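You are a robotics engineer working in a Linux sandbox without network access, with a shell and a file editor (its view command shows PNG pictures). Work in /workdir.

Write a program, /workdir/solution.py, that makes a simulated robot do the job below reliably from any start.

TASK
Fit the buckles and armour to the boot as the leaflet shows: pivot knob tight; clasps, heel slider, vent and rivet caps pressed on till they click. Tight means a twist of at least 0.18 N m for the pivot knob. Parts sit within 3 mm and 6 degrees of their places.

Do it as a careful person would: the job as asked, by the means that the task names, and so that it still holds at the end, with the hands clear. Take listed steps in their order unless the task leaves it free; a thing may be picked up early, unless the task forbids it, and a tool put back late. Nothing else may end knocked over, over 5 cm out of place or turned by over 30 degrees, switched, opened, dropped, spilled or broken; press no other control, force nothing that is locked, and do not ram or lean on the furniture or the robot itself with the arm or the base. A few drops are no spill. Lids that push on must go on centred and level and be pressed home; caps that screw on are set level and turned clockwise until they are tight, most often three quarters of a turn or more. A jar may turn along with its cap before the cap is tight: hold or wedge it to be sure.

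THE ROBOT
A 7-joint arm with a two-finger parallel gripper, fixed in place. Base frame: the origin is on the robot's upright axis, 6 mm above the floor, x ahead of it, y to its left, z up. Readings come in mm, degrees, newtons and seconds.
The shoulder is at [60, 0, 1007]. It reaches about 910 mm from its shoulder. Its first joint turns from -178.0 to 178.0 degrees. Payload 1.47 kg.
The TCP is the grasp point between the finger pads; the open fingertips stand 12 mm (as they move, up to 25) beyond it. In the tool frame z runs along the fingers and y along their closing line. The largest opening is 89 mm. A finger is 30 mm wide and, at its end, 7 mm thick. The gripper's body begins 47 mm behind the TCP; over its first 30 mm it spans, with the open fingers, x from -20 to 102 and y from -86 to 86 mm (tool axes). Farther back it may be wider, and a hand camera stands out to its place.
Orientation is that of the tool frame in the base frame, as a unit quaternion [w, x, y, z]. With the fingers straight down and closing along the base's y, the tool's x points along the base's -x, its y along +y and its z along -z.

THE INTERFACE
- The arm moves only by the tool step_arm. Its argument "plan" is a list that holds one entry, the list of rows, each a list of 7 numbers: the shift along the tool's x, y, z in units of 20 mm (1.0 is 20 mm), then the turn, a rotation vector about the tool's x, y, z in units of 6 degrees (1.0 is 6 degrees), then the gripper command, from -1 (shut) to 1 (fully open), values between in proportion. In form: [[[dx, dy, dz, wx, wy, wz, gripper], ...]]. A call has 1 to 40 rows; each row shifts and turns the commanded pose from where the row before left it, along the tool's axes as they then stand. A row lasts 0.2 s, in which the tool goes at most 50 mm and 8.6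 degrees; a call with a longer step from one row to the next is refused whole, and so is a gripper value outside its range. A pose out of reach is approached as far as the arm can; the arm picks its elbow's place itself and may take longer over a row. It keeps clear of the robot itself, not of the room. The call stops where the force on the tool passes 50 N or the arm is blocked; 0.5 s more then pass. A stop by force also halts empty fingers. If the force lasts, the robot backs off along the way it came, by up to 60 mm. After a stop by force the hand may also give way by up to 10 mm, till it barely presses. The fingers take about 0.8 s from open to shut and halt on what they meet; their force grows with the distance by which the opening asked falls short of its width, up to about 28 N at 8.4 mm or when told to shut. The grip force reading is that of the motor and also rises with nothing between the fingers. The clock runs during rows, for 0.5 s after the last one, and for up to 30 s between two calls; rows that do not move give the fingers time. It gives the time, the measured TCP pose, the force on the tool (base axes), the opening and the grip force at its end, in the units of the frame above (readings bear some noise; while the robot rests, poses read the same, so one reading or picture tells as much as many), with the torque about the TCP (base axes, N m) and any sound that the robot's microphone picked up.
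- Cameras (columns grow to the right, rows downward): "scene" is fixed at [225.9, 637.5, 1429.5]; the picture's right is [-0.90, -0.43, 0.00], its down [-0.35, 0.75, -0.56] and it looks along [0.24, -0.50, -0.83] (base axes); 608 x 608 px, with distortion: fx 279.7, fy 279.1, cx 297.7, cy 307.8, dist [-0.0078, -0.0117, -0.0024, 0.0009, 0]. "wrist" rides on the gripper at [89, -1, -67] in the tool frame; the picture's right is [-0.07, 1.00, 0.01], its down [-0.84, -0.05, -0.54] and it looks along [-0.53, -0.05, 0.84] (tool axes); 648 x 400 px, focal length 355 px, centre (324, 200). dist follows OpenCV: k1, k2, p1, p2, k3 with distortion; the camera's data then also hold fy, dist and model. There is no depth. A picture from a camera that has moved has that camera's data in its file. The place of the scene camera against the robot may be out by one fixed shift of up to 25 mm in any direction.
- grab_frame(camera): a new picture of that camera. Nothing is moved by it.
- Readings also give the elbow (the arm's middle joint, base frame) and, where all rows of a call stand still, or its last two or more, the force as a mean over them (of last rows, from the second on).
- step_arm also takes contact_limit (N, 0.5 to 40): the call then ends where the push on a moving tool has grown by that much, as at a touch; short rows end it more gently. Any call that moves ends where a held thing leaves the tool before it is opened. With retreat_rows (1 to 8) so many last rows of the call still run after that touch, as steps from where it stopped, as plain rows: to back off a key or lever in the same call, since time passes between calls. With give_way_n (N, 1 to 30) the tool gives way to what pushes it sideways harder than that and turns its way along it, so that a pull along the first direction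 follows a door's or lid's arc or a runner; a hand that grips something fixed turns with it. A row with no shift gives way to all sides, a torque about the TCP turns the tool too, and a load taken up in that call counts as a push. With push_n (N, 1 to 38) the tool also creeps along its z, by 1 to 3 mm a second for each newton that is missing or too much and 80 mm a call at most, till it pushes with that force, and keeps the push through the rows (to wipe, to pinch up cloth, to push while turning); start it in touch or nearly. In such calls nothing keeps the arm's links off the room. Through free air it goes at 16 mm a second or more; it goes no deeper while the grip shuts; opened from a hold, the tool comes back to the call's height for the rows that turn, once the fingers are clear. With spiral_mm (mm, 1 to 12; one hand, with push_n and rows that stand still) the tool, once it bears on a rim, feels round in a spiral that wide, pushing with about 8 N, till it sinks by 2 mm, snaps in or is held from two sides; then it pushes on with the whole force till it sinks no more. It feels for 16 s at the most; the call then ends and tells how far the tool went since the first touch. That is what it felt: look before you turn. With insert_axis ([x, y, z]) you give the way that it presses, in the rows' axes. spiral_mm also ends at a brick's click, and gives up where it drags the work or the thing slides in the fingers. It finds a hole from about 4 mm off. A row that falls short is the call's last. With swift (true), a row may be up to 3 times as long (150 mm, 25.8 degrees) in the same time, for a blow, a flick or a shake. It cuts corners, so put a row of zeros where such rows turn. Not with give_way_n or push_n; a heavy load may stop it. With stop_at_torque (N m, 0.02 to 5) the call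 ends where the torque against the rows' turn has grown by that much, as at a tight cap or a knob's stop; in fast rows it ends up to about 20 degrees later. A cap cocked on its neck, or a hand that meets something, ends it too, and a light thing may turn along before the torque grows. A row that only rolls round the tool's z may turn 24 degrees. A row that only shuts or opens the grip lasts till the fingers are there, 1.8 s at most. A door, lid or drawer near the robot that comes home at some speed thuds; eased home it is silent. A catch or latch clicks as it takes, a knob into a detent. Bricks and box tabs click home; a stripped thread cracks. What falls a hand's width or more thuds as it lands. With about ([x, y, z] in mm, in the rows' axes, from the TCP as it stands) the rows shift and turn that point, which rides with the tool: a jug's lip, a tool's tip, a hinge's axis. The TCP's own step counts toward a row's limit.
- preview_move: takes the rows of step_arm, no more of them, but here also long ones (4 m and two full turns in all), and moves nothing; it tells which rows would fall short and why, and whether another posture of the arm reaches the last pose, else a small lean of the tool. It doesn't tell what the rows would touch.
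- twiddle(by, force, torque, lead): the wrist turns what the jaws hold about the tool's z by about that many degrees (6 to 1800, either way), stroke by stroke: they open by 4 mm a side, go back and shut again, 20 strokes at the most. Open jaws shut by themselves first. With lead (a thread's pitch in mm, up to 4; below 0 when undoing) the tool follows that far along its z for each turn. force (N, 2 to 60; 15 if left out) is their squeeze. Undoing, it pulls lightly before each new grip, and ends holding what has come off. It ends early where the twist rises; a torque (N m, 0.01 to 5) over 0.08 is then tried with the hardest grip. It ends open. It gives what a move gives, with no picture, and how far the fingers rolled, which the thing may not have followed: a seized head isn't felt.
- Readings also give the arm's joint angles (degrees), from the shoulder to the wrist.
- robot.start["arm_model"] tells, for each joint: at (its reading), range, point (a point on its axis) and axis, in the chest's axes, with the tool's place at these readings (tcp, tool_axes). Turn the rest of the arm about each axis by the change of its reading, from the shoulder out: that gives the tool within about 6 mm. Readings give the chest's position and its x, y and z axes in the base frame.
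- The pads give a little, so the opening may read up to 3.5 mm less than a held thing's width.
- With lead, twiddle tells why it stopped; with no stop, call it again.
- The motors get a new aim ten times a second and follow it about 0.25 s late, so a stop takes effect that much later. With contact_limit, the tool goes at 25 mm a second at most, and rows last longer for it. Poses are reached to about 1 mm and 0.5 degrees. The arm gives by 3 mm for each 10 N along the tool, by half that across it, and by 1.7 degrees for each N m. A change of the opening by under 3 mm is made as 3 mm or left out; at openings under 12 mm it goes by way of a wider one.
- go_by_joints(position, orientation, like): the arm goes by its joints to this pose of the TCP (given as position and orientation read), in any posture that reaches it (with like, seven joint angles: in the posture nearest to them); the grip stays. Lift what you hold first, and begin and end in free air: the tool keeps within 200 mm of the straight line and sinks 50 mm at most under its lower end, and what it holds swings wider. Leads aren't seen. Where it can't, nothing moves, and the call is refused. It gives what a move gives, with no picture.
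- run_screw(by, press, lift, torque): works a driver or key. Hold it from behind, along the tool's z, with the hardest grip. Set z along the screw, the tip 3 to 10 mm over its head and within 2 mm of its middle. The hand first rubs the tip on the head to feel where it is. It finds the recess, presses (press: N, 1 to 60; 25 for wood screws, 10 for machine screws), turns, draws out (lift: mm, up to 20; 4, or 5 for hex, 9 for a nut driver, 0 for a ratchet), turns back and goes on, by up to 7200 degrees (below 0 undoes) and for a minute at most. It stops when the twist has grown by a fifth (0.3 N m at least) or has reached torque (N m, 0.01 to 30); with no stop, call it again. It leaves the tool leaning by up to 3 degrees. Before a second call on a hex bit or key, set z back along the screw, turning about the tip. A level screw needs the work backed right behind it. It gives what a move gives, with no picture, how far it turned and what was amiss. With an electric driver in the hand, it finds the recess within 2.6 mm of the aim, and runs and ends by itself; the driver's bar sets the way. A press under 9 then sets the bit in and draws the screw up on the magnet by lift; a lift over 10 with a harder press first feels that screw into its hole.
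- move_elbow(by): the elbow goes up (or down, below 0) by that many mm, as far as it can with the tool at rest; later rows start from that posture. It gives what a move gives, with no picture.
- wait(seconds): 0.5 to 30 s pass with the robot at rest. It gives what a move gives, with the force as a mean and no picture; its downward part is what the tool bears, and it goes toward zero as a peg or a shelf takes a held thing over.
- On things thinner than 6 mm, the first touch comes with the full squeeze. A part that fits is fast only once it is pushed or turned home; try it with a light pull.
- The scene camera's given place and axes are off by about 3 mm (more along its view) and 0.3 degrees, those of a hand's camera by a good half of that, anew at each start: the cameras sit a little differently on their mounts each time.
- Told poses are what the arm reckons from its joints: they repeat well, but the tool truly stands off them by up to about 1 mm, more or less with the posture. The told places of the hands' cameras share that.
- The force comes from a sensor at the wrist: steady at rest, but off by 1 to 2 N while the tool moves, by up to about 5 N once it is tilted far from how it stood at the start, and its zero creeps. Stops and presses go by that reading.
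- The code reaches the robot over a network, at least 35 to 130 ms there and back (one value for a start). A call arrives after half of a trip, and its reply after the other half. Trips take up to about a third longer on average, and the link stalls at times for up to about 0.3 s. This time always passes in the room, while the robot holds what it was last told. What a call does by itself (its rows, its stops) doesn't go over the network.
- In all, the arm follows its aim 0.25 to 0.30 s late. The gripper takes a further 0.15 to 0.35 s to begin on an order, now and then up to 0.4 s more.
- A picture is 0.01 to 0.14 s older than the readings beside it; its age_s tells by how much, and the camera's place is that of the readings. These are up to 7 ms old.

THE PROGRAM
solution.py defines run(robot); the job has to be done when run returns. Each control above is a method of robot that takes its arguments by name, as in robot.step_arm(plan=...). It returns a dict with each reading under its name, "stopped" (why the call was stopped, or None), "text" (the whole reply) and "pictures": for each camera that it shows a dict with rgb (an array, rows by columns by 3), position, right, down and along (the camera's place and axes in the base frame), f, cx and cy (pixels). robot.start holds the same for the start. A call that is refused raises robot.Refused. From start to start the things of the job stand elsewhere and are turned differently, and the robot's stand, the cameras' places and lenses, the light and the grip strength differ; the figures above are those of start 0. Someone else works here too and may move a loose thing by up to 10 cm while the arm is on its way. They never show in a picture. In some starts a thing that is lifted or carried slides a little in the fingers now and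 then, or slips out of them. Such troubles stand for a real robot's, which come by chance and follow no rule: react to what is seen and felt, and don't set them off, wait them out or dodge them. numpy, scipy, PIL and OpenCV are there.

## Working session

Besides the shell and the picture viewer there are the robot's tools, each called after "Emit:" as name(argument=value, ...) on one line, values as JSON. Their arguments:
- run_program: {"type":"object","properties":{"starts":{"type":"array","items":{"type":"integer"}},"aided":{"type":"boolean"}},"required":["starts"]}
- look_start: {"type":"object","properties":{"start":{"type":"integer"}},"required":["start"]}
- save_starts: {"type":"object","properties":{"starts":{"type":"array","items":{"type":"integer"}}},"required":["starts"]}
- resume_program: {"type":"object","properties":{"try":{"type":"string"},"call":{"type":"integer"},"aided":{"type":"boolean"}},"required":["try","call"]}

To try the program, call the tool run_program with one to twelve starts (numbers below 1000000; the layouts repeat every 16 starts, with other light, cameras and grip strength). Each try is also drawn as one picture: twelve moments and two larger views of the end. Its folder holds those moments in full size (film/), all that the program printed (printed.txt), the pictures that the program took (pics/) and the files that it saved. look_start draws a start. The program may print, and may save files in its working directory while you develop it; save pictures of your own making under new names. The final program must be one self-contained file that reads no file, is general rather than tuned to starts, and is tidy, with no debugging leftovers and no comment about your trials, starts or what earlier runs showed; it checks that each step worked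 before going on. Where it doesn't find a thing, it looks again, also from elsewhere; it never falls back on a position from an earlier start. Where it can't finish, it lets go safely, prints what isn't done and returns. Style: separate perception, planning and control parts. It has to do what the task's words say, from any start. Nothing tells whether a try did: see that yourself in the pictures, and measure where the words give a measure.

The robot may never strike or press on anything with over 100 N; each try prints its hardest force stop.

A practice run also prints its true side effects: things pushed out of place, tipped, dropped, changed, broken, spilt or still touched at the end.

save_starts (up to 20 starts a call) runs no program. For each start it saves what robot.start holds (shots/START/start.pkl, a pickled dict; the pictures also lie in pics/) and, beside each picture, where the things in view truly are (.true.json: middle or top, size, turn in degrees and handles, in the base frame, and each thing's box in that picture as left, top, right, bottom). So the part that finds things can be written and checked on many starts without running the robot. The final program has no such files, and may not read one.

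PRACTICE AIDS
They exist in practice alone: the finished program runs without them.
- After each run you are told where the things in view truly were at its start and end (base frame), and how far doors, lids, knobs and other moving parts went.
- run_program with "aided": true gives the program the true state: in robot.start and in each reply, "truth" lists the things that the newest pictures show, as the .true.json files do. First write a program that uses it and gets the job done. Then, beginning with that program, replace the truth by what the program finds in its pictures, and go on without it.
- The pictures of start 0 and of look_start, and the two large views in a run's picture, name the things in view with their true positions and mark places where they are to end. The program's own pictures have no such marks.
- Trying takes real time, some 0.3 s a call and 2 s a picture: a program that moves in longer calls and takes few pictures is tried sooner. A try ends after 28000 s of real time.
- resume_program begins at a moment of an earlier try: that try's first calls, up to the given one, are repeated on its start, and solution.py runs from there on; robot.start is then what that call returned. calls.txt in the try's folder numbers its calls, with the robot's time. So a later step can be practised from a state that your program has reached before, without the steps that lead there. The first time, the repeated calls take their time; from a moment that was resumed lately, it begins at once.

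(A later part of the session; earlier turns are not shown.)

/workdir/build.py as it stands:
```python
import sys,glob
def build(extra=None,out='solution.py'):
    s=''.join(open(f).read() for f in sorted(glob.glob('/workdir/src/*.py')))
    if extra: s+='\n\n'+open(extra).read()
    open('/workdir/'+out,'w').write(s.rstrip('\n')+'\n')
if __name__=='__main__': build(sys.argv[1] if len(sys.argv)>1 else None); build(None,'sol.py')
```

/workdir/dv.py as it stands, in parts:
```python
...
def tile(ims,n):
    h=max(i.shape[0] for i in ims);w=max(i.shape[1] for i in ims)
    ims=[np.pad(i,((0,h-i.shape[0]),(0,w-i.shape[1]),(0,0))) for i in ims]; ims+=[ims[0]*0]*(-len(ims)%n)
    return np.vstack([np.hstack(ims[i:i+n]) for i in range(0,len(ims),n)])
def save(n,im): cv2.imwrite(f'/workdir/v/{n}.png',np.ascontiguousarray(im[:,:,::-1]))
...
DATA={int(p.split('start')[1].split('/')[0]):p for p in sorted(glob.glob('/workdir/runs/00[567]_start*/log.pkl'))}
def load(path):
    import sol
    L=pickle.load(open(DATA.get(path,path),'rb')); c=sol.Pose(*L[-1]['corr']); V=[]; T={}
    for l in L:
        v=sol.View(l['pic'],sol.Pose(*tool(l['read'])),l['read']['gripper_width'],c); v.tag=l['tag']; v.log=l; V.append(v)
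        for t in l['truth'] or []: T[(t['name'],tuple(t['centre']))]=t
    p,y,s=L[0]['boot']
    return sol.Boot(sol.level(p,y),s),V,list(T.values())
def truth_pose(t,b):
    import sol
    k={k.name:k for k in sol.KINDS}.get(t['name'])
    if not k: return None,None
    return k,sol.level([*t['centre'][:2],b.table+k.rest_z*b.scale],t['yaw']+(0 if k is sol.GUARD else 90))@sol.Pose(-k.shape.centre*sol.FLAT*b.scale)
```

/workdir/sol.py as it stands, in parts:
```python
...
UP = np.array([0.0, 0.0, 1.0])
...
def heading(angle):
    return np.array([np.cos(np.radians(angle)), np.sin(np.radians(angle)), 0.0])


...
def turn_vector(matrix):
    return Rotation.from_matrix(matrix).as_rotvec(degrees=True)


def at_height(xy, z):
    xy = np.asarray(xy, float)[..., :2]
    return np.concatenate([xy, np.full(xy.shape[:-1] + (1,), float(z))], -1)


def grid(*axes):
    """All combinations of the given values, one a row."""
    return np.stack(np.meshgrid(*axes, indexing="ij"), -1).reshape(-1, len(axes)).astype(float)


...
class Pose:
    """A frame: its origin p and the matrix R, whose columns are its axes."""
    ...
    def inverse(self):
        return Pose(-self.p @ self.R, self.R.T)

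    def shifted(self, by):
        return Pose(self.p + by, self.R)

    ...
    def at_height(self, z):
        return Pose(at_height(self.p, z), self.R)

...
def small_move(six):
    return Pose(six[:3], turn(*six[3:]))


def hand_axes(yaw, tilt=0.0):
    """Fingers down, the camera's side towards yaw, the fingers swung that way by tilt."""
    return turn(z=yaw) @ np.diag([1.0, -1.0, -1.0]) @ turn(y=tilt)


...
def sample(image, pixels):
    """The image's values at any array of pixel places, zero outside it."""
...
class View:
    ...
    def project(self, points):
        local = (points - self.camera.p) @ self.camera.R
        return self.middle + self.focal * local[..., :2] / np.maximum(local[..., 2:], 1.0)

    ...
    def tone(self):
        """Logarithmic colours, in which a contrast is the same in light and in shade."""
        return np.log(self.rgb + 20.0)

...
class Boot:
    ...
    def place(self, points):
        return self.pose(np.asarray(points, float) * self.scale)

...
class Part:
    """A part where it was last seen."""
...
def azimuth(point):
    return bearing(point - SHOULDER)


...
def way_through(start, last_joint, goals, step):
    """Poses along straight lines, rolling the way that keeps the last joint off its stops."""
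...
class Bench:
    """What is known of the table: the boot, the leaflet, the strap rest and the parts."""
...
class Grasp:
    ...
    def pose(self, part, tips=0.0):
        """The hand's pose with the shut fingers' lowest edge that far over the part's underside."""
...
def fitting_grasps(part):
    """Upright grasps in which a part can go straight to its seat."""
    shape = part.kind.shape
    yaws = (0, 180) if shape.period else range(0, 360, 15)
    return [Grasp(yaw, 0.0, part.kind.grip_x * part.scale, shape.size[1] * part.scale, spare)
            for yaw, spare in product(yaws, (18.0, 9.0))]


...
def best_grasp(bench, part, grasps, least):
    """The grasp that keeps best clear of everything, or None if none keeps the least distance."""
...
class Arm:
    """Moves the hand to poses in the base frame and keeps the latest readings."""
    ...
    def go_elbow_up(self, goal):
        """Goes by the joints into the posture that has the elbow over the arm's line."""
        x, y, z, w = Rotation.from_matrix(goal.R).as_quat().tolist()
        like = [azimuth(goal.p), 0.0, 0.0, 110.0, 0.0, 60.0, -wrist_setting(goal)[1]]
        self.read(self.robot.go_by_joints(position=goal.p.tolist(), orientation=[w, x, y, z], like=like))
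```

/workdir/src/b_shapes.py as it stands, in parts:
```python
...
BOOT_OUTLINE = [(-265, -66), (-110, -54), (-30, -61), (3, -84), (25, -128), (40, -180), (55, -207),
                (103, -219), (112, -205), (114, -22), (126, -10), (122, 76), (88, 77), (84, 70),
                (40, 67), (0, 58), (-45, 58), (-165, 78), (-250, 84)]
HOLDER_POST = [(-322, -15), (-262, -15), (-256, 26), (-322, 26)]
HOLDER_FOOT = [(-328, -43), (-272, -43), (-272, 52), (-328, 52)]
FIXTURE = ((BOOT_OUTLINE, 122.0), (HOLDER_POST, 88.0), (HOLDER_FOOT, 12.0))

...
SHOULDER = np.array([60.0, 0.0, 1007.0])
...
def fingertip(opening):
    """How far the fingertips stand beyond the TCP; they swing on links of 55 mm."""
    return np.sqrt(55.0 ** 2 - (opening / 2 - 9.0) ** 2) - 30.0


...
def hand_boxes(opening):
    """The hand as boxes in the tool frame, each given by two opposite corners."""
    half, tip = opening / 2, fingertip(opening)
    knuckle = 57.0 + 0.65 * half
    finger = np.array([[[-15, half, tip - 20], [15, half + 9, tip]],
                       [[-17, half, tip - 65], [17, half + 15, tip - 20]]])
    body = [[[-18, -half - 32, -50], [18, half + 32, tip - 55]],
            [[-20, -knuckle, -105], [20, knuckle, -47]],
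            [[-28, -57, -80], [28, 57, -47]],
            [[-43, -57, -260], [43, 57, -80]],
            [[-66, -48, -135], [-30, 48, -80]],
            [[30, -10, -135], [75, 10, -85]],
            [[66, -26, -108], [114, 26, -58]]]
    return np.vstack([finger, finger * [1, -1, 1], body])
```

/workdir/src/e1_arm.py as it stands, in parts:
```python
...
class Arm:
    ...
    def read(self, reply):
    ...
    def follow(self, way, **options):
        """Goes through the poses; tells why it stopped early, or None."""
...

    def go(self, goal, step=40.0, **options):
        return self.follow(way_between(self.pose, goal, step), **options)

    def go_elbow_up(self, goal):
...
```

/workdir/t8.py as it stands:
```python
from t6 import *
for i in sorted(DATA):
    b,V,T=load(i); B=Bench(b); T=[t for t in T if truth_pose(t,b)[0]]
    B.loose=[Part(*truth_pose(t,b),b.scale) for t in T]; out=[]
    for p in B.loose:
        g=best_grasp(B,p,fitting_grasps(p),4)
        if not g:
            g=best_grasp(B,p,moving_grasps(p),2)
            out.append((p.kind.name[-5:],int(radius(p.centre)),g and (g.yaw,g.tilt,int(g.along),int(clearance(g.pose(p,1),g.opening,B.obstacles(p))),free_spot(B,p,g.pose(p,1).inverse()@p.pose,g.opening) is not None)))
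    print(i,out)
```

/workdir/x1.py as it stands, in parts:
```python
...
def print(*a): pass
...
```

View /workdir/v/a.png

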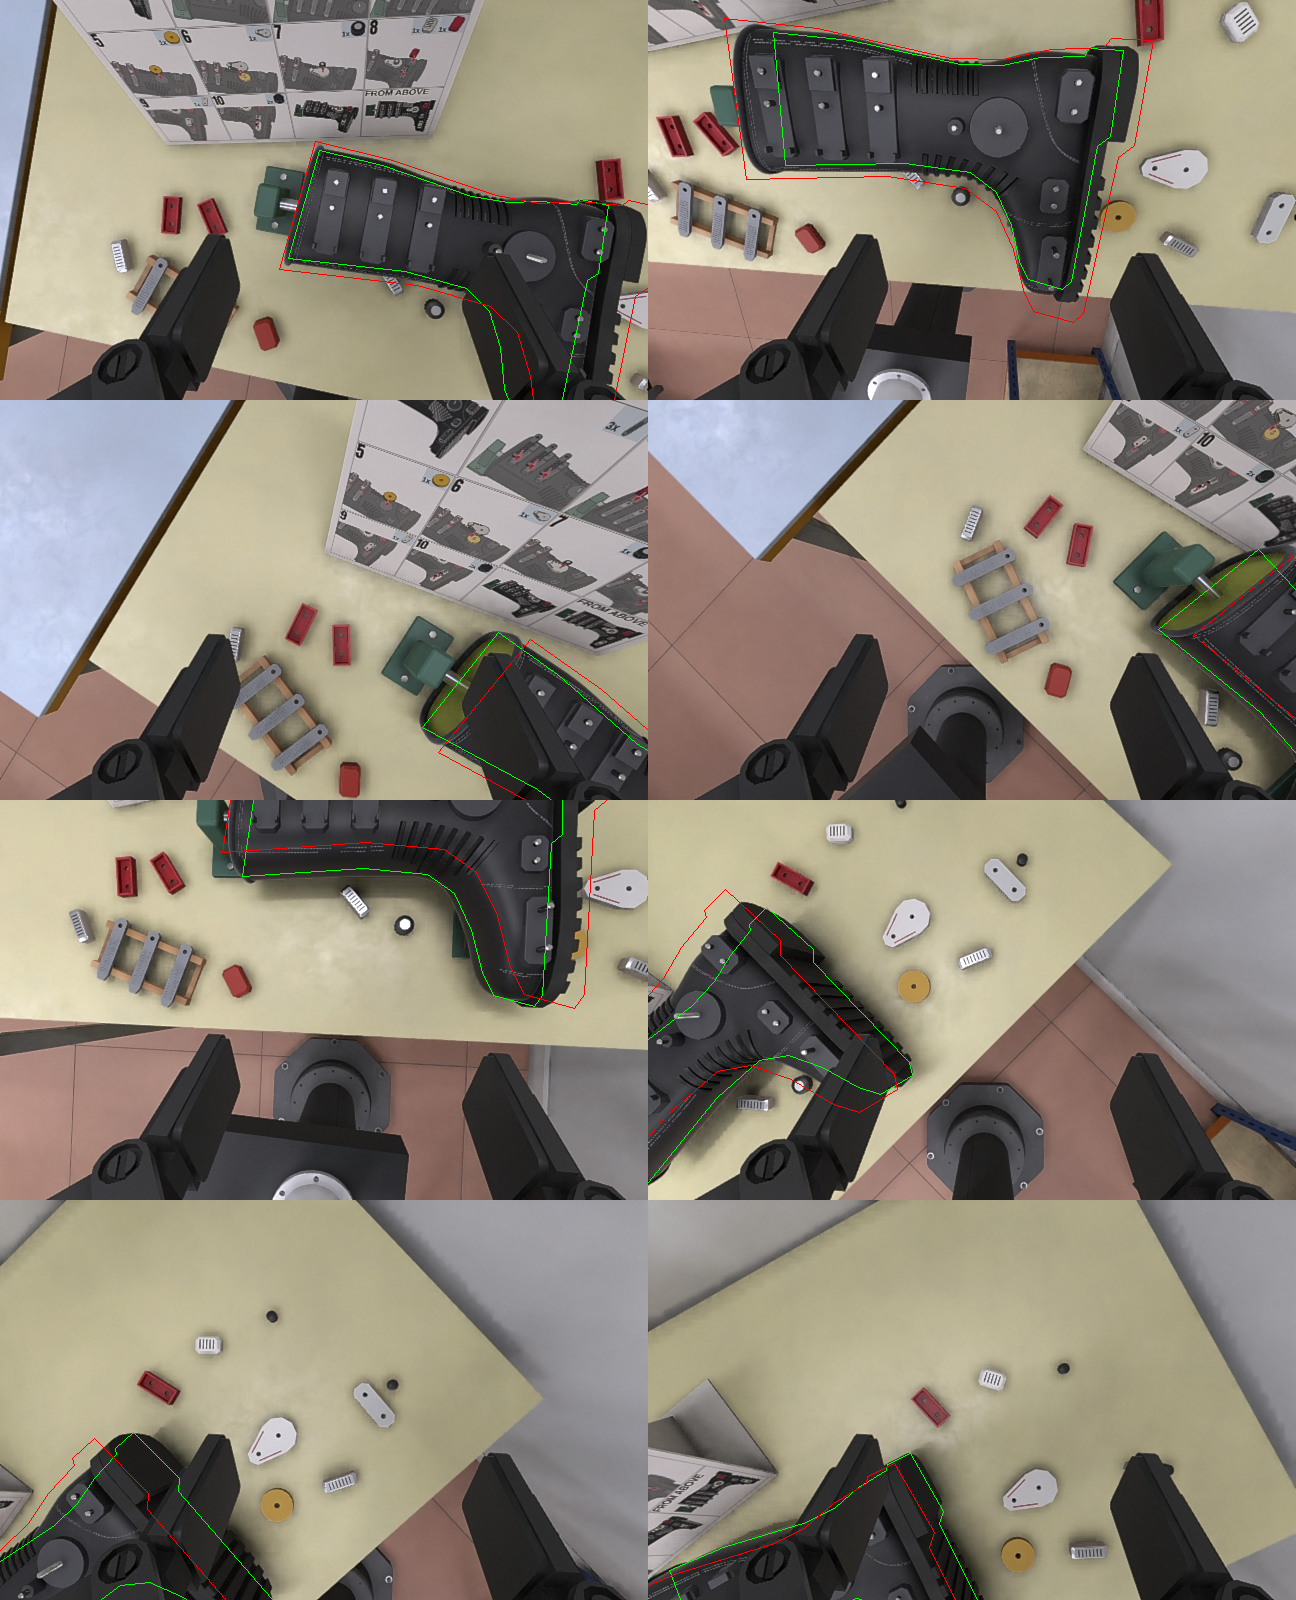

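```bash
cd /workdir && cat > t9.py <<'E'
from dv import *
from sol import *
xs,ys,zs=np.arange(-350,140,3.),np.arange(-235,100,3.),np.arange(0,140,3.)
G=grid(xs,ys,zs); out=np.zeros(len(G),int); seen=out.copy()
for i in sorted(DATA):
  b,V,T=load(i); P=b.place(G)
  for v in V:
    g=v.rgb.max(-1); 
    ref=np.median(sample(V[1].rgb,V[1].project(b.place(grid(np.arange(-200,40,5),[-20,0,20],[118])))).max(-1))
    green=(v.tone[...,1]-v.tone[...,0])>.2
    br=((g>ref*1.7)&~green).astype('u1'); br=cv2.morphologyEx(br,cv2.MORPH_OPEN,cv2.getStructuringElement(2,(21,21)))
    act=np.nonzero(out<4)[0]; px=v.project(P[act])
    out[act]+=sample(br.astype('f4')*v.clear,px)>.9
S=(out<4).reshape(len(xs),len(ys),len(zs)); np.save('hull.npy',S)
H=(S*zs).max(-1)
im=cv2.applyColorMap((H.T[::-1]*255/140).astype('u1'),cv2.COLORMAP_TURBO)[:,:,::-1]
save('a',cv2.resize(im,None,fx=6,fy=6,interpolation=0))
for x in (-320,-300,-260,-240,-200,-160,-120,-80,-40,0,20,40,60,80,95,110,120):
    k=np.argmin(abs(xs-x)); r=[]
    for z in (9,30,60,75,90,102,111,120):
        y=ys[S[k,:,z//3]]; r.append('%4d %4d'%(y.min(),y.max()) if len(y) else ' '*9)
    print('%4d'%x,' |'.join(r))
for y in (-200,-170,-140,-100,-60,-20,0,20,40,60):
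    k=np.argmin(abs(ys-y)); r=[]
    for z in (9,30,60,75,90,102,111,120):
        x=xs[S[:,k,z//3]]; r.append('%4d %4d'%(x.min(),x.max()) if len(x) else ' '*9)
    print('%4d'%y,' |'.join(r))
E
python3 t9.py
```

```text
-320  -43   53 | -28   23 |  -4   20 |          |          |          |          |         
-300  -43   53 | -40   50 | -28   41 | -19   26 | -13   23 |          |          |         
-260  -49   62 | -58   62 | -67   65 | -67   35 | -67   11 | -61    8 | -55    2 | -34  -16
-240  -52   77 | -55   80 | -64   86 | -64   83 | -61   83 | -58   77 | -49   77 | -43   68
-200  -61   35 | -55   77 | -61   83 | -61   83 | -61   80 | -55   77 | -49   74 | -40   71
-160  -55   77 | -61   80 | -58   80 | -61   80 | -58   77 | -52   74 | -46   71 | -40   65
-120  -52   71 | -61   71 | -58   71 | -58   71 | -55   68 | -52   65 | -46   62 | -40   59
 -80  -64   65 | -64   65 | -61   65 | -58   65 | -55   62 | -52   62 | -43   53 | -37   44
 -40  -70   59 | -70   62 | -64   59 | -61   59 | -58   59 | -55   56 | -46   47 | -37   38
   0  -88   59 | -91   62 | -88   62 | -85   62 | -79   62 | -70   56 | -61   47 | -52   38
  20 -121   62 |-124   62 |-121   68 |-118   68 |-109   65 |-103   62 | -88   53 | -73   41
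  40 -160   65 |-169   68 |-184   71 |-187   71 |-181   68 |-169   62 |-148   53 |-121   44
  60 -196   68 |-205   71 |-208   71 |-208   71 |-205   68 |-193   62 |-187   59 |-178   53
  80 -205   68 |-208   71 |-214   71 |-211   71 |-205   68 |-196   62 |-190   53 |-178   47
  95 -208   68 |-211   74 |-220   77 |-217   77 |-214   74 |-205   68 |-193   62 |-187   50
 110 -169   71 |-196   74 |-202   77 |-202   77 |-205   74 |-202   68 |-181   62 |  -4   47
 120 -127   59 |-124   59 |-121   71 |-106   71 |  -7   71 |  -4   65 |  -4   41 |         
-200   67  100 |  55  106 |  49  109 |  49  109 |  52  109 |  85  109 |          |         
-170   46  109 |  40  109 |  37  109 |  37  109 |  37  109 |  40  109 |  46  109 |  55  100
-140   22  115 |  22  115 |  28  112 |  28  112 |  31  109 |  34  109 |  40  109 |  46  106
-100   13  118 |   7  121 |  10  121 |  13  118 |  16  115 |  19  112 |  25  109 |  34  106
 -60 -203  115 |-167  118 |-272  121 |-269  121 |-266  115 |-263  112 |   1  106 |  10  103
 -20 -329  121 |-320  127 |-311  121 |-299  115 |-272  112 |-266  106 |-263  103 |-260  100
   0 -329  127 |-323  133 |-320  133 |-317  127 |-311  124 |-296  121 |-260  121 |-257  112
  20 -329  130 |-323  130 |-320  130 |-317  130 |-311  127 |-287  124 |-278  121 |-257  112
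  40 -329  124 |-317  127 |-299  124 |-272  124 |-236  124 |-245  124 |-248  121 |-254  112
  60 -260  121 |-266  121 |-260  121 |-227  121 |-236  121 |-245  121 |-251  118 |-248 -107
```

View /workdir/v/a.png

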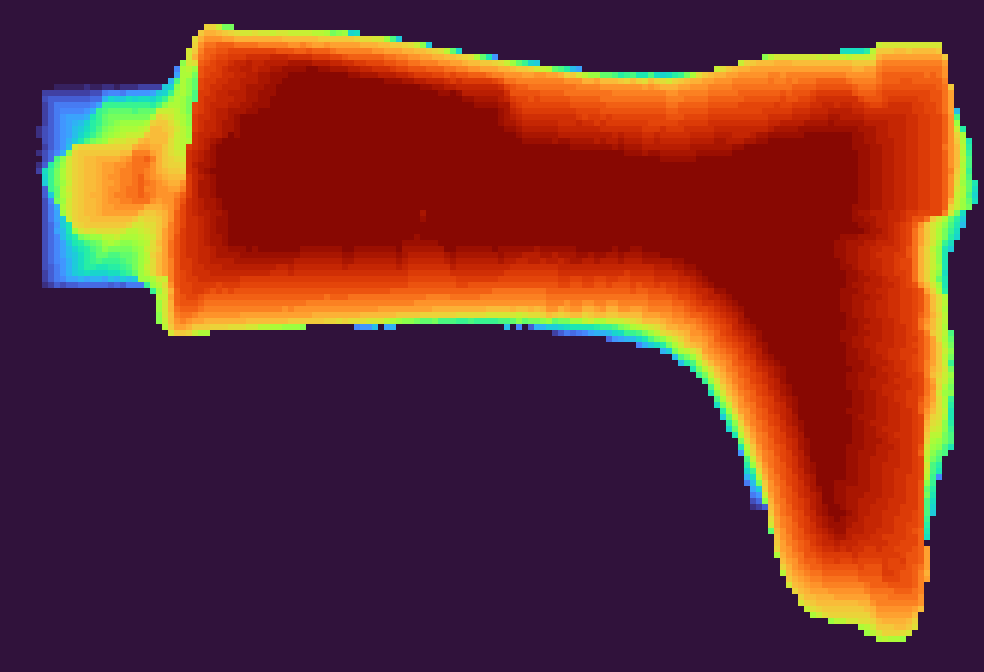

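```bash
cd /workdir && python3 - <<'E'
import re
def sub(f,a,b):
    s=open(f).read(); assert a in s,(f,a); open(f,'w').write(s.replace(a,b))
sub('src/b_shapes.py','''HOLDER_POST =''','''BOOT_CROWN = [(-263, -46), (-110, -38), (-30, -40), (12, -64), (38, -108), (52, -165), (62, -185),
              (100, -190), (110, -185), (112, -22), (122, -8), (122, 62), (88, 62), (84, 52),
              (40, 48), (0, 40), (-45, 40), (-165, 64), (-251, 68)]
TOE_PROP = [(18, -165), (95, -165), (95, -105), (18, -105)]
HOLDER_POST =''')
sub('src/b_shapes.py','''FIXTURE = ((BOOT_OUTLINE, 122.0), (HOLDER_POST, 88.0), (HOLDER_FOOT, 12.0))''',
'''FIXTURE = ((BOOT_OUTLINE, 88.0), (np.mean([BOOT_OUTLINE, BOOT_CROWN], axis=0), 106.0), (BOOT_CROWN, 119.0),
           (HOLDER_POST, 86.0), (HOLDER_FOOT, 12.0), (TOE_PROP, 14.0))''')
sub('src/b_shapes.py','''            [[-28, -57, -80], [28, 57, -47]],
            [[-43, -57, -260], [43, 57, -80]],''','''            [[-40, -57, -260], [40, 57, -78]],''')
sub('src/b_shapes.py','''[[-20, -knuckle, -105], [20, knuckle, -47]]''','''[[-21, -knuckle, -105], [21, knuckle, -47]]''')
sub('src/e1_arm.py','''    def go(self, goal, step=40.0, **options):
        return self.follow(way_between(self.pose, goal, step), **options)
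''','''    def go(self, *goals, step=40.0, **options):
        return self.follow(way_through(self.pose, self.joints[6], goals, step), **options)
''')
E
cat > ed.py <<'E'
def sub(f,a,b):
    f='/workdir/src/'+f+'.py'; s=open(f).read(); assert s.count(a)==1,(f,a,s.count(a)); open(f,'w').write(s.replace(a,b))
E
python3 build.py; time python3 t8.py
```

```text
1 [('e pad', 412, (285, -22, 0, 13, True)), ('clasp', 758, (90, 12, 0, 30, True)), (' knob', 646, (255, -22, 0, 10, True)), ('lider', 530, (90, -30, 0, 13, True)), (' vent', 445, (90, 58, 0, 11, True))]
2 [('clasp', 471, (0, 30, 0, 14, True)), ('clasp', 492, (0, 58, -14, 12, True)), ('lider', 735, (0, 12, 0, 30, True))]
3 [('frame', 590, (90, 0, 0, 18, True)), ('e pad', 524, (300, -12, 0, 15, True)), ('clasp', 470, (0, 30, 0, 22, True)), ('clasp', 497, (0, 58, -14, 11, True)), ('lider', 673, (270, -12, 0, 3, True)), (' vent', 799, (270, 38, 0, 30, True))]
4 [('frame', 725, None), ('e pad', 526, (330, -22, 0, 15, True)), ('lider', 679, (270, 0, 0, 30, True)), ('clasp', 457, (0, 45, -14, 4, True)), (' knob', 438, (0, 30, 0, 15, True)), (' vent', 769, (270, 22, 0, 30, True)), ('t cap', 712, (225, 12, 0, 12, True))]
5 [('frame', 737, (0, 12, 0, 30, True)), ('frame', 520, (180, -12, 0, 16, True)), ('guard', 546, None), ('clasp', 500, (0, 38, -15, 22, True)), ('clasp', 471, (0, 30, -15, 21, True)), ('clasp', 498, (0, 52, -15, 16, True)), ('lider', 643, (180, -22, -14, 13, True)), ('t cap', 848, (300, 45, 0, 27, True))]
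6 [('frame', 642, (90, 0, 0, 15, True)), ('clasp', 467, (0, 30, 0, 15, True)), ('clasp', 443, None), ('lider', 545, (0, 38, -13, 13, True)), (' vent', 771, (0, 22, -11, 5, True))]
7 [('lider', 693, (270, 0, 0, 6, True)), ('clasp', 526, (180, -22, -15, 18, True)), ('clasp', 464, (270, 52, 0, 4, True)), (' knob', 717, (315, 12, 0, 30, True)), ('t cap', 632, (105, 52, 0, 7, True))]
8 [('e pad', 434, (255, -22, 0, 14, True)), ('clasp', 430, (180, -22, -16, 16, True)), ('clasp', 422, (0, 58, -16, 9, True)), ('lider', 617, (90, 45, 0, 15, True))]
9 [('frame', 610, (90, 0, 0, 20, True)), ('e pad', 509, (270, -22, 0, 14, True)), ('clasp', 422, (0, 22, -14, 14, True)), ('clasp', 333, (270, 0, 0, 17, True)), ('lider', 775, (0, 22, 0, 13, True)), (' vent', 717, (0, 58, -10, 6, True)), ('t cap', 744, (300, 12, 0, 30, True)), ('t cap', 759, (315, 12, 0, 30, True))]
10 [('frame', 721, (0, 0, -17, 30, True)), ('e pad', 505, (45, 52, 0, 12, True)), ('lider', 458, (180, 30, 0, 19, True)), ('clasp', 788, (270, 22, 0, 14, True)), ('clasp', 479, (0, 30, -14, 19, True)), ('lider', 813, None), (' vent', 470, (0, 30, -11, 18, True))]
11 [('frame', 573, (90, -12, 0, 17, True)), ('e pad', 493, (255, -12, 0, 15, True)), ('clasp', 463, (180, -22, -16, 15, True)), ('clasp', 395, (270, 38, 0, 14, True)), ('lider', 695, None), (' vent', 590, None)]
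12 [('frame', 480, (180, 38, 17, 18, True)), ('frame', 655, (90, -12, 0, 13, True)), ('clasp', 680, (0, 52, -15, 14, True)), ('t cap', 717, (330, 12, 0, 27, True))]
13 [('frame', 772, (90, 22, 0, 30, True)), ('frame', 722, (90, 12, 0, 30, True)), ('frame', 679, (90, 0, 0, 13, True)), ('clasp', 479, (180, -22, 0, 3, True)), ('clasp', 471, (0, 22, 0, 2, True)), (' vent', 734, (270, 12, 0, 17, True))]
14 [('e pad', 496, (225, -12, 0, 13, True)), ('guard', 570, (180, 45, 0, 14, True)), ('clasp', 510, (0, 52, -14, 3, True)), ('clasp', 448, (180, -12, 0, 21, True)), ('lider', 737, (0, 12, -13, 25, True)), (' vent', 797, (0, 30, -11, 14, True))]
real	0m32.994s
user	0m32.743s
sys	0m0.424s
```

```bash
cd /workdir && cat > t10.py <<'E'
from t6 import *
ims=[]
for i in (1,2,3,4,5,6,7,10,11,13,14,9):
    b,V,T=load(i); B=Bench(b); T=[t for t in T if truth_pose(t,b)[0]]
    B.loose=[Part(*truth_pose(t,b),b.scale) for t in T]
    im=np.full((330,660,3),255,'u1'); I=b.pose.inverse(); px=lambda P:(I(P)[...,:2]*[.62,-.62]+[375,150]).round().astype('i4')
    for o,h in FIXTURE: cv2.polylines(im,[px(b.place(at_height(o,0)))],True,(0,0,0))
    for r in (400,700,800): cv2.circle(im,tuple(px(SHOULDER).tolist()),int(r*.62),(200,200,200))
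    for p in B.loose:
        g=best_grasp(B,p,fitting_grasps(p),4)
        cv2.fillConvexPoly(im,cv2.convexHull(px(p.corners)),(0,160,0) if g else (255,0,0))
        if not g: cv2.putText(im,p.kind.name.replace(' slider','').split()[-1],tuple((px(p.centre)+[10,-8]).tolist()),0,.4,(0,0,200))
    cv2.putText(im,str(i),(5,20),0,.7,(0,0,0)); im[-1]=0; im[:,-1]=0; ims.append(im)
save('a',tile(ims,3))
E
python3 t10.py
```

```text
(no output)
```

View /workdir/v/a.png

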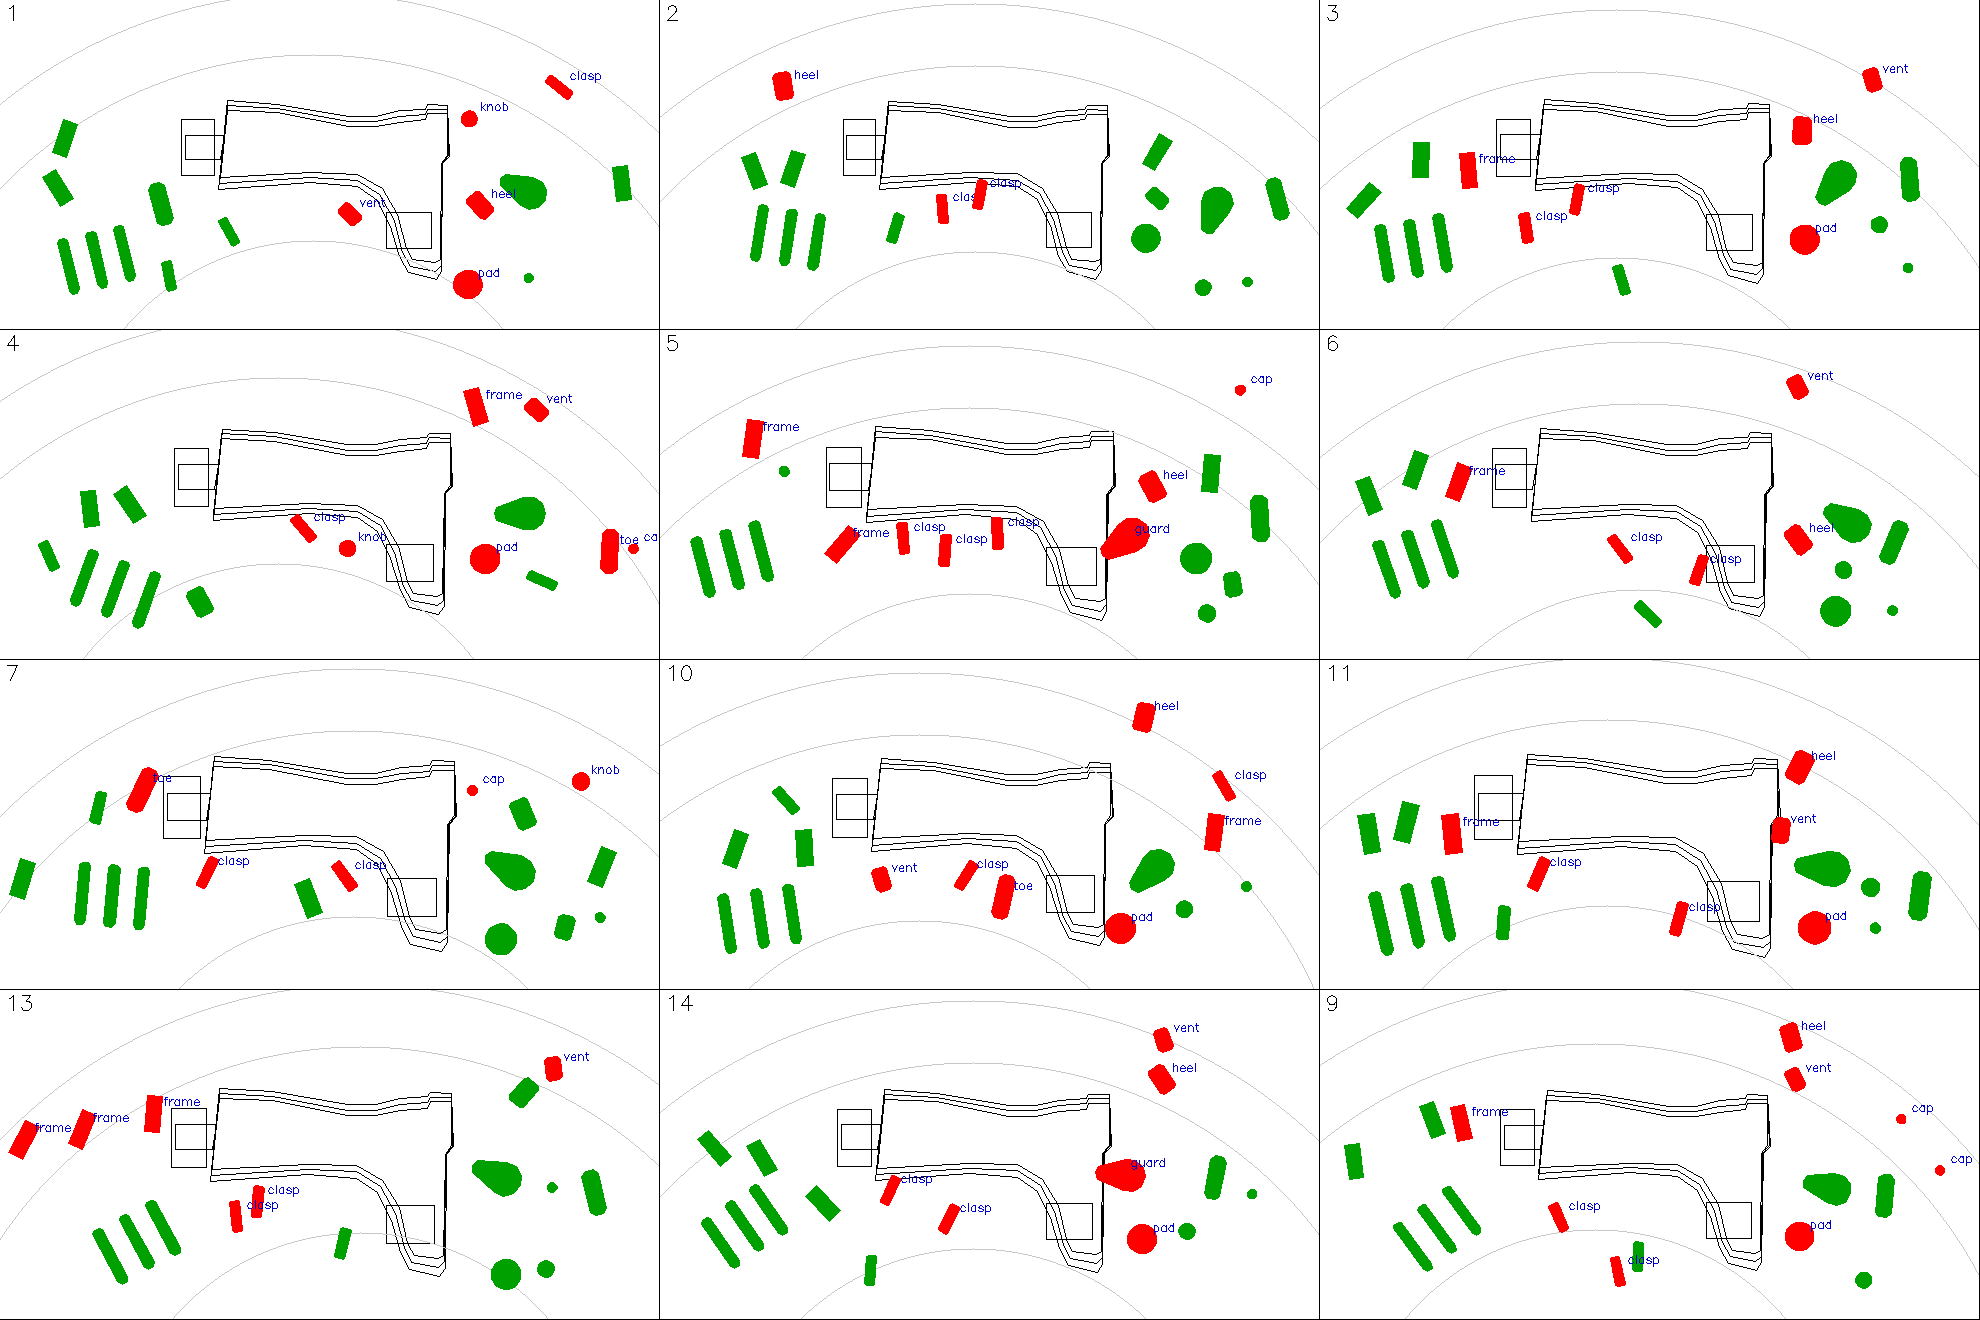

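```bash
cd /workdir && cat > x2.py <<'E'
np.set_printoptions(precision=2,suppress=True,linewidth=170)
def run(robot):
    a=Arm(robot); az0=azimuth(a.pose.p)
    print(robot.start['arm_model']['range'])
    a.go_elbow_up(Pose(SHOULDER+420*heading(az0)+30*UP,hand_axes(az0,10)))
    g=Pose([520,-110,950],hand_axes(-10)); a.go(g)
    def err(g): return (a.pose.p-g.p), turn_vector(g.R.T@a.pose.R)
    g=g.at_height(790); a.go(g); print(*err(g))
    for k in range(3): a.go(g); print(*err(g))
    a.read(robot.wait(seconds=.5)); print(*err(g),a.force)
    for d in (.3,.3,-.3):
        g=g.shifted([d,0,0]); a.go(g); print(*err(g))
    a.grip=2*30/88.8-1; a.read(robot.step_arm(plan=[[[0]*6+[a.grip]]])); print(a.opening,*err(g)); 
    for st in (5,1,.4):
        print(a.go(g.at_height(764))); print(*err(g),a.force)
        print(a.go(g.at_height(752),step=st,contact_limit=2.5)); print(st,a.pose.p,a.force,a.pose.p[2]-fingertip(a.opening))
        if st==1: print(a.reply['text'],list(a.reply))
        a.read(robot.wait(seconds=.5)); print(a.pose.p,a.force)
    for k in range(3):
        a.read(robot.step_arm(plan=[[[0,0,.05,0,0,0,a.grip]]])); print(a.pose.p,a.force)
    for k in range(3):
        a.read(robot.step_arm(plan=[[[0,0,0,0,0,0,a.grip]]])); print(a.pose.p,a.force)
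    a.go(g); print(*err(g))
E
python3 build.py x2.py
```

```text
(no output)
```

Emit:
run_program(starts=[0], aided=true)

```text
start 0: the program ran to its end; ended at 37 s after 28 calls; force stops 0; side effects: none; picture: runs/007_start0/film.png
truly, at the start (base frame, mm): ratchet strap middle [82.0, 511.0, 748.0], turned -14.0 degrees; buckle frame middle [691.0, -10.0, 740.0], turned -32.0 degrees; ratchet strap middle [132.0, 499.0, 748.0], turned -14.0 degrees; buckle frame middle [238.0, 607.0, 740.0], turned -50.0 degrees; ratchet strap middle [181.0, 486.0, 748.0], turned -14.0 degrees; buckle frame middle [278.0, 544.0, 740.0], turned -45.0 degrees; ankle pad middle [602.0, 40.0, 738.0], turned -40.0 degrees; ankle guard middle [628.0, 128.0, 739.0], turned -54.0 degrees; toe slider middle [165.0, 642.0, 740.0], turned -23.0 degrees; buckle clasp middle [199.0, 412.0, 742.0], turned -47.0 degrees; buckle clasp middle [294.0, 412.0, 742.0], turned -20.0 degrees; buckle clasp middle [707.0, 139.0, 742.0], turned -55.0 degrees; pivot knob middle [591.0, -80.0, 741.0], turned -60.0 degrees; heel slider middle [742.0, 314.0, 741.0], turned -71.0 degrees; air vent middle [378.0, 228.0, 740.0], turned -76.0 degrees; rivet cap middle [572.0, -5.0, 740.0], turned -45.0 degrees
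truly, at the end (base frame, mm): ratchet strap middle [82.0, 511.0, 748.0], turned -14.0 degrees; buckle frame middle [691.0, -10.0, 740.0], turned -32.0 degrees; ratchet strap middle [132.0, 499.0, 748.0], turned -14.0 degrees; buckle frame middle [238.0, 607.0, 740.0], turned -50.0 degrees; ratchet strap middle [181.0, 486.0, 748.0], turned -14.0 degrees; buckle frame middle [278.0, 544.0, 740.0], turned -45.0 degrees; ankle pad middle [602.0, 40.0, 738.0], turned -40.0 degrees; ankle guard middle [628.0, 128.0, 739.0], turned -54.0 degrees; toe slider middle [165.0, 642.0, 740.0], turned -23.0 degrees; buckle clasp middle [199.0, 412.0, 742.0], turned -47.0 degrees; buckle clasp middle [294.0, 412.0, 742.0], turned -20.0 degrees; buckle clasp middle [707.0, 139.0, 742.0], turned -55.0 degrees; pivot knob middle [591.0, -80.0, 741.0], turned -60.0 degrees; heel slider middle [742.0, 314.0, 741.0], turned -71.0 degrees; air vent middle [378.0, 228.0, 740.0], turned -76.0 degrees; rivet cap middle [572.0, -5.0, 740.0], turned -45.0 degrees
[[-175.0, 175.0], [-116.0, 118.0], [-175.0, 175.0], [-3.0, 181.0], [-175.0, 175.0], [-95.0, 178.0], [-175.0, 175.0]]
[0.1 0.7 0.4] [ 0.09 -0.24 -0.24]
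[-0.8 -0.7 -0.8] [ 0.09 -0.24 -0.24]
[0.9 0.4 0.4] [0.04 0.46 0.33]
[-0.4 -0.2  0.7] [ 0.1  -0.12 -0.13]
[-0.5 -0.2  0.6] [ 0.09 -0.24 -0.02] [ 0.1  0.2 -0.1]
[ 0.5  0.7 -1. ] [-0.33  0.14 -0.24]
[-0.7 -0.4  0.2] [ 0.1  -0.12  0.44]
[ 0.3 -0.5  0.5] [ 0.1  -0.12 -0.13]
30.4 [-0.1 -0.6  0.5] [ 0.35  0.08 -0.13]
None
[  0.6   0.3 -26.3] [-0.46  0.04 -0.13] [-0.4  0.2  0.1]
None
5 [ 520.2 -110.5  752.6] [-0.3 -0.1 -0.2] 727.9505718236686
[ 520.1 -110.4  752.6] [-0.2  0.1  0. ]
None
[ -0.5   0.3 -26.3] [0.25 0.21 0.44] [-0.2  0.3  0. ]
None
1 [ 519.9 -109.6  751. ] [0.  0.1 0.2] 726.3505718236686
clock: 21.1
position: [519.9, -109.6, 751.0]
orientation: [-0.003, 0.996, -0.086, 0.002]
force: [0.0, 0.1, 0.2]
ft_torque: [-0.03, 0.0, 0.0]
gripper_width: 30.4
finger_force: 0.0
joint angles: [-13.2, 22.5, -0.3, 128.1, 0.9, 29.3, -4.3]
elbow: [216.0, -37.0, 1258.0]
joints allow a turn about the tool's z of: [220.0, -210.0]
chest position: [-0.0, 0.2, 1006.9]
chest axes: [[1.0, 0.0, 0.0], [0.0, 1.0, 0.0], [0.0, 0.0, 1.0]] ['stopped', 'text', 'clock', 'position', 'orientation', 'force', 'ft_torque', 'gripper_width', 'finger_force', 'joint angles', 'elbow', "joints allow a turn about the tool's z of", 'chest position', 'chest axes', 'truth', 'pictures']
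[ 519.8 -109.6  751.1] [-0.1  0.3 -0.1]
None
[  0.4  -0.3 -26.2] [-0.02 -0.23 -0.24] [-0.5  0.1  0. ]
None
0.4 [ 520.5 -110.1  751.9] [-0.1  0.  -0.1] 727.2505718236686
[ 520.6 -110.1  752. ] [-0.1  0.2 -0.1]
[ 520.5 -110.1  751.1] [ 0.  -0.1  0. ]
[ 520.4 -110.1  750.1] [-0.2  0.2 -0.3]
[ 520.4 -110.   748.8] [-0.2 -0.1  0. ]
[ 520.5 -110.1  749. ] [ 0.   0.1 -0.3]
[ 520.5 -110.   749. ] [ 0.1 -0.3  0.1]
[ 520.5 -110.   749. ] [-0.1  0.  -0.1]
[-0.2 -0.1  0.4] [0.13 0.22 0.1 ]
```

```bash
cd /workdir && cat > x2.py <<'E'
np.set_printoptions(precision=2,suppress=True,linewidth=170)
def run(robot):
    a=Arm(robot); az0=azimuth(a.pose.p)
    a.go_elbow_up(Pose(SHOULDER+420*heading(az0)+30*UP,hand_axes(az0,10)))
    g=Pose([660,-100,950],hand_axes(0)); a.go(g)
    g=g.at_height(830); a.go(g); C=[a.pose]
    def do(row,n=1,**k):
        a.read(robot.step_arm(plan=[[[*(np.array(row[:3])/20),*(np.array(row[3:]+[0,0,0])[:3]/6),1]]*n],**k))
        for _ in range(n): C[0]=C[0]@small_move((row+[0,0,0])[:6])
        print(row,n,k,a.pose.p-C[0].p,turn_vector(C[0].R.T@a.pose.R))
    for d in (.3,1,3,10):
        for r in ([d,0,0],[d,0,0],[-d,0,0],[0,d,0],[0,-d,0],[0,0,d],[0,0,-d]): do(r)
    for d in (.2,1):
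        for r in ([d,0,0],[-d,0,0],[0,0,d],[0,0,-d]): do([0,0,0]+r)
    for s in (1,1,-1,-1): do([0,0,s],10)
    for s in (1,1,-1,-1): do([0,0,s],10,contact_limit=3)
    do([0,0,0]);do([0,0,0],3)
E
python3 build.py x2.py
```

```text
(no output)
```

Emit:
run_program(starts=[0], aided=true)

```text
start 0: the program ran to its end; ended at 62 s after 50 calls; force stops 0; side effects: none; picture: runs/008_start0/film.png
truly, at the start (base frame, mm): ratchet strap middle [82.0, 511.0, 748.0], turned -14.0 degrees; buckle frame middle [691.0, -10.0, 740.0], turned -32.0 degrees; ratchet strap middle [132.0, 499.0, 748.0], turned -14.0 degrees; buckle frame middle [238.0, 607.0, 740.0], turned -50.0 degrees; ratchet strap middle [181.0, 486.0, 748.0], turned -14.0 degrees; buckle frame middle [278.0, 544.0, 740.0], turned -45.0 degrees; ankle pad middle [602.0, 40.0, 738.0], turned -40.0 degrees; ankle guard middle [628.0, 128.0, 739.0], turned -54.0 degrees; toe slider middle [165.0, 642.0, 740.0], turned -23.0 degrees; buckle clasp middle [199.0, 412.0, 742.0], turned -47.0 degrees; buckle clasp middle [294.0, 412.0, 742.0], turned -20.0 degrees; buckle clasp middle [707.0, 139.0, 742.0], turned -55.0 degrees; pivot knob middle [591.0, -80.0, 741.0], turned -60.0 degrees; heel slider middle [742.0, 314.0, 741.0], turned -71.0 degrees; air vent middle [378.0, 228.0, 740.0], turned -76.0 degrees; rivet cap middle [572.0, -5.0, 740.0], turned -45.0 degrees
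truly, at the end (base frame, mm): ratchet strap middle [82.0, 511.0, 748.0], turned -14.0 degrees; buckle frame middle [691.0, -10.0, 740.0], turned -32.0 degrees; ratchet strap middle [132.0, 499.0, 748.0], turned -14.0 degrees; buckle frame middle [238.0, 607.0, 740.0], turned -50.0 degrees; ratchet strap middle [181.0, 486.0, 748.0], turned -14.0 degrees; buckle frame middle [278.0, 544.0, 740.0], turned -45.0 degrees; ankle pad middle [602.0, 40.0, 738.0], turned -40.0 degrees; ankle guard middle [628.0, 128.0, 739.0], turned -54.0 degrees; toe slider middle [165.0, 642.0, 740.0], turned -23.0 degrees; buckle clasp middle [199.0, 412.0, 742.0], turned -47.0 degrees; buckle clasp middle [294.0, 412.0, 742.0], turned -20.0 degrees; buckle clasp middle [707.0, 139.0, 742.0], turned -55.0 degrees; pivot knob middle [591.0, -80.0, 741.0], turned -60.0 degrees; heel slider middle [742.0, 314.0, 741.0], turned -71.0 degrees; air vent middle [378.0, 228.0, 740.0], turned -76.0 degrees
[0.3, 0, 0] 1 {} [-0.3  0.   0. ] [0. 0. 0.]
[0.3, 0, 0] 1 {} [ 0.2  0.7 -1.1] [0. 0. 0.]
[-0.3, 0, 0] 1 {} [ 0.5  0.6 -1. ] [0. 0. 0.]
[0, 0.3, 0] 1 {} [-0.2  0.3 -1.1] [0. 0. 0.]
[0, -0.3, 0] 1 {} [-0.3  0.  -1.1] [0. 0. 0.]
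[0, 0, 0.3] 1 {} [-0.3  0.  -0.8] [0. 0. 0.]
[0, 0, -0.3] 1 {} [-0.3  0.  -1.1] [0. 0. 0.]
[1, 0, 0] 1 {} [ 0.    0.91 -0.8 ] [0. 0. 0.]
[1, 0, 0] 1 {} [ 0.4   0.21 -1.  ] [0. 0. 0.]
[-1, 0, 0] 1 {} [ 0.    0.71 -0.7 ] [0. 0. 0.]
[0, 1, 0] 1 {} [ 0.5   0.61 -1.  ] [0. 0. 0.]
[0, -1, 0] 1 {} [ 0.    0.81 -1.  ] [0. 0. 0.]
[0, 0, 1] 1 {} [ 0.1   0.71 -0.9 ] [0. 0. 0.]
[0, 0, -1] 1 {} [ 0.    1.01 -0.9 ] [0. 0. 0.]
[3, 0, 0] 1 {} [ 0.    0.52 -0.8 ] [0. 0. 0.]
[3, 0, 0] 1 {} [-0.2   0.43 -0.8 ] [0. 0. 0.]
[-3, 0, 0] 1 {} [ 0.    0.22 -0.9 ] [0. 0. 0.]
[0, 3, 0] 1 {} [-0.09  0.42 -0.5 ] [0. 0. 0.]
[0, -3, 0] 1 {} [ 0.1   0.42 -0.6 ] [0. 0. 0.]
[0, 0, 3] 1 {} [-0.1   0.42 -0.8 ] [0. 0. 0.]
[0, 0, -3] 1 {} [0.2  0.52 0.2 ] [0. 0. 0.]
[10, 0, 0] 1 {} [ 0.1   0.56 -0.7 ] [-0.   -0.11 -0.  ]
[10, 0, 0] 1 {} [-0.3  1.  -0.8] [-0.   -0.11 -0.  ]
[-10, 0, 0] 1 {} [ 0.    0.06 -0.8 ] [0. 0. 0.]
[0, 10, 0] 1 {} [-0.26  0.96 -0.7 ] [ 0.11 -0.   -0.11]
[0, -10, 0] 1 {} [-0.3  -0.24 -0.5 ] [0. 0. 0.]
[0, 0, 10] 1 {} [ 0.2   0.46 -0.3 ] [0. 0. 0.]
[0, 0, -10] 1 {} [ 0.    0.46 -0.3 ] [0. 0. 0.]
[0, 0, 0, 0.2, 0, 0] 1 {} [ 0.1   0.46 -0.4 ] [-0.2  0.  -0. ]
[0, 0, 0, -0.2, 0, 0] 1 {} [ 0.1   0.36 -0.4 ] [-0. -0.  0.]
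[0, 0, 0, 0, 0, 0.2] 1 {} [ 0.1   0.36 -0.4 ] [-0.   0.  -0.2]
[0, 0, 0, 0, 0, -0.2] 1 {} [ 0.1   0.46 -0.4 ] [-0. -0.  0.]
[0, 0, 0, 1, 0, 0] 1 {} [-0.2   0.16 -0.5 ] [-0.08  0.11 -0.  ]
[0, 0, 0, -1, 0, 0] 1 {} [-0.2   0.46 -0.3 ] [-0.23  0.12  0.  ]
[0, 0, 0, 0, 0, 1] 1 {} [ 0.1   0.76 -0.9 ] [-0.11  0.12 -0.31]
[0, 0, 0, 0, 0, -1] 1 {} [-0.1   0.46 -0.1 ] [-0.23  0.12 -0.34]
[0, 0, 1] 10 {} [ 0.2   0.76 -0.9 ] [-0.11  0.11 -0.34]
[0, 0, 1] 10 {} [-0.4   0.46 -0.3 ] [-0.11  0.11 -0.34]
[0, 0, -1] 10 {} [-0.6   0.76 -0.2 ] [-0.11  0.11 -0.34]
[0, 0, -1] 10 {} [-0.2   0.46 -0.4 ] [-0.23  0.12 -0.34]
[0, 0, 1] 10 {'contact_limit': 3} [-0.1   0.46 -0.6 ] [-0.11  0.11 -0.34]
[0, 0, 1] 10 {'contact_limit': 3} [ 0.2   0.56 -0.5 ] [-0.11  0.11 -0.34]
[0, 0, -1] 10 {'contact_limit': 3} [ 0.    0.86 -0.5 ] [-0.11  0.11 -0.34]
[0, 0, -1] 10 {'contact_limit': 3} [-0.1   0.56 -0.1 ] [-0.11  0.11 -0.34]
[0, 0, 0] 1 {} [-0.2   0.46 -0.4 ] [-0.11  0.11 -0.34]
[0, 0, 0] 3 {} [-0.2   0.46 -0.3 ] [-0.11  0.11 -0.34]
```

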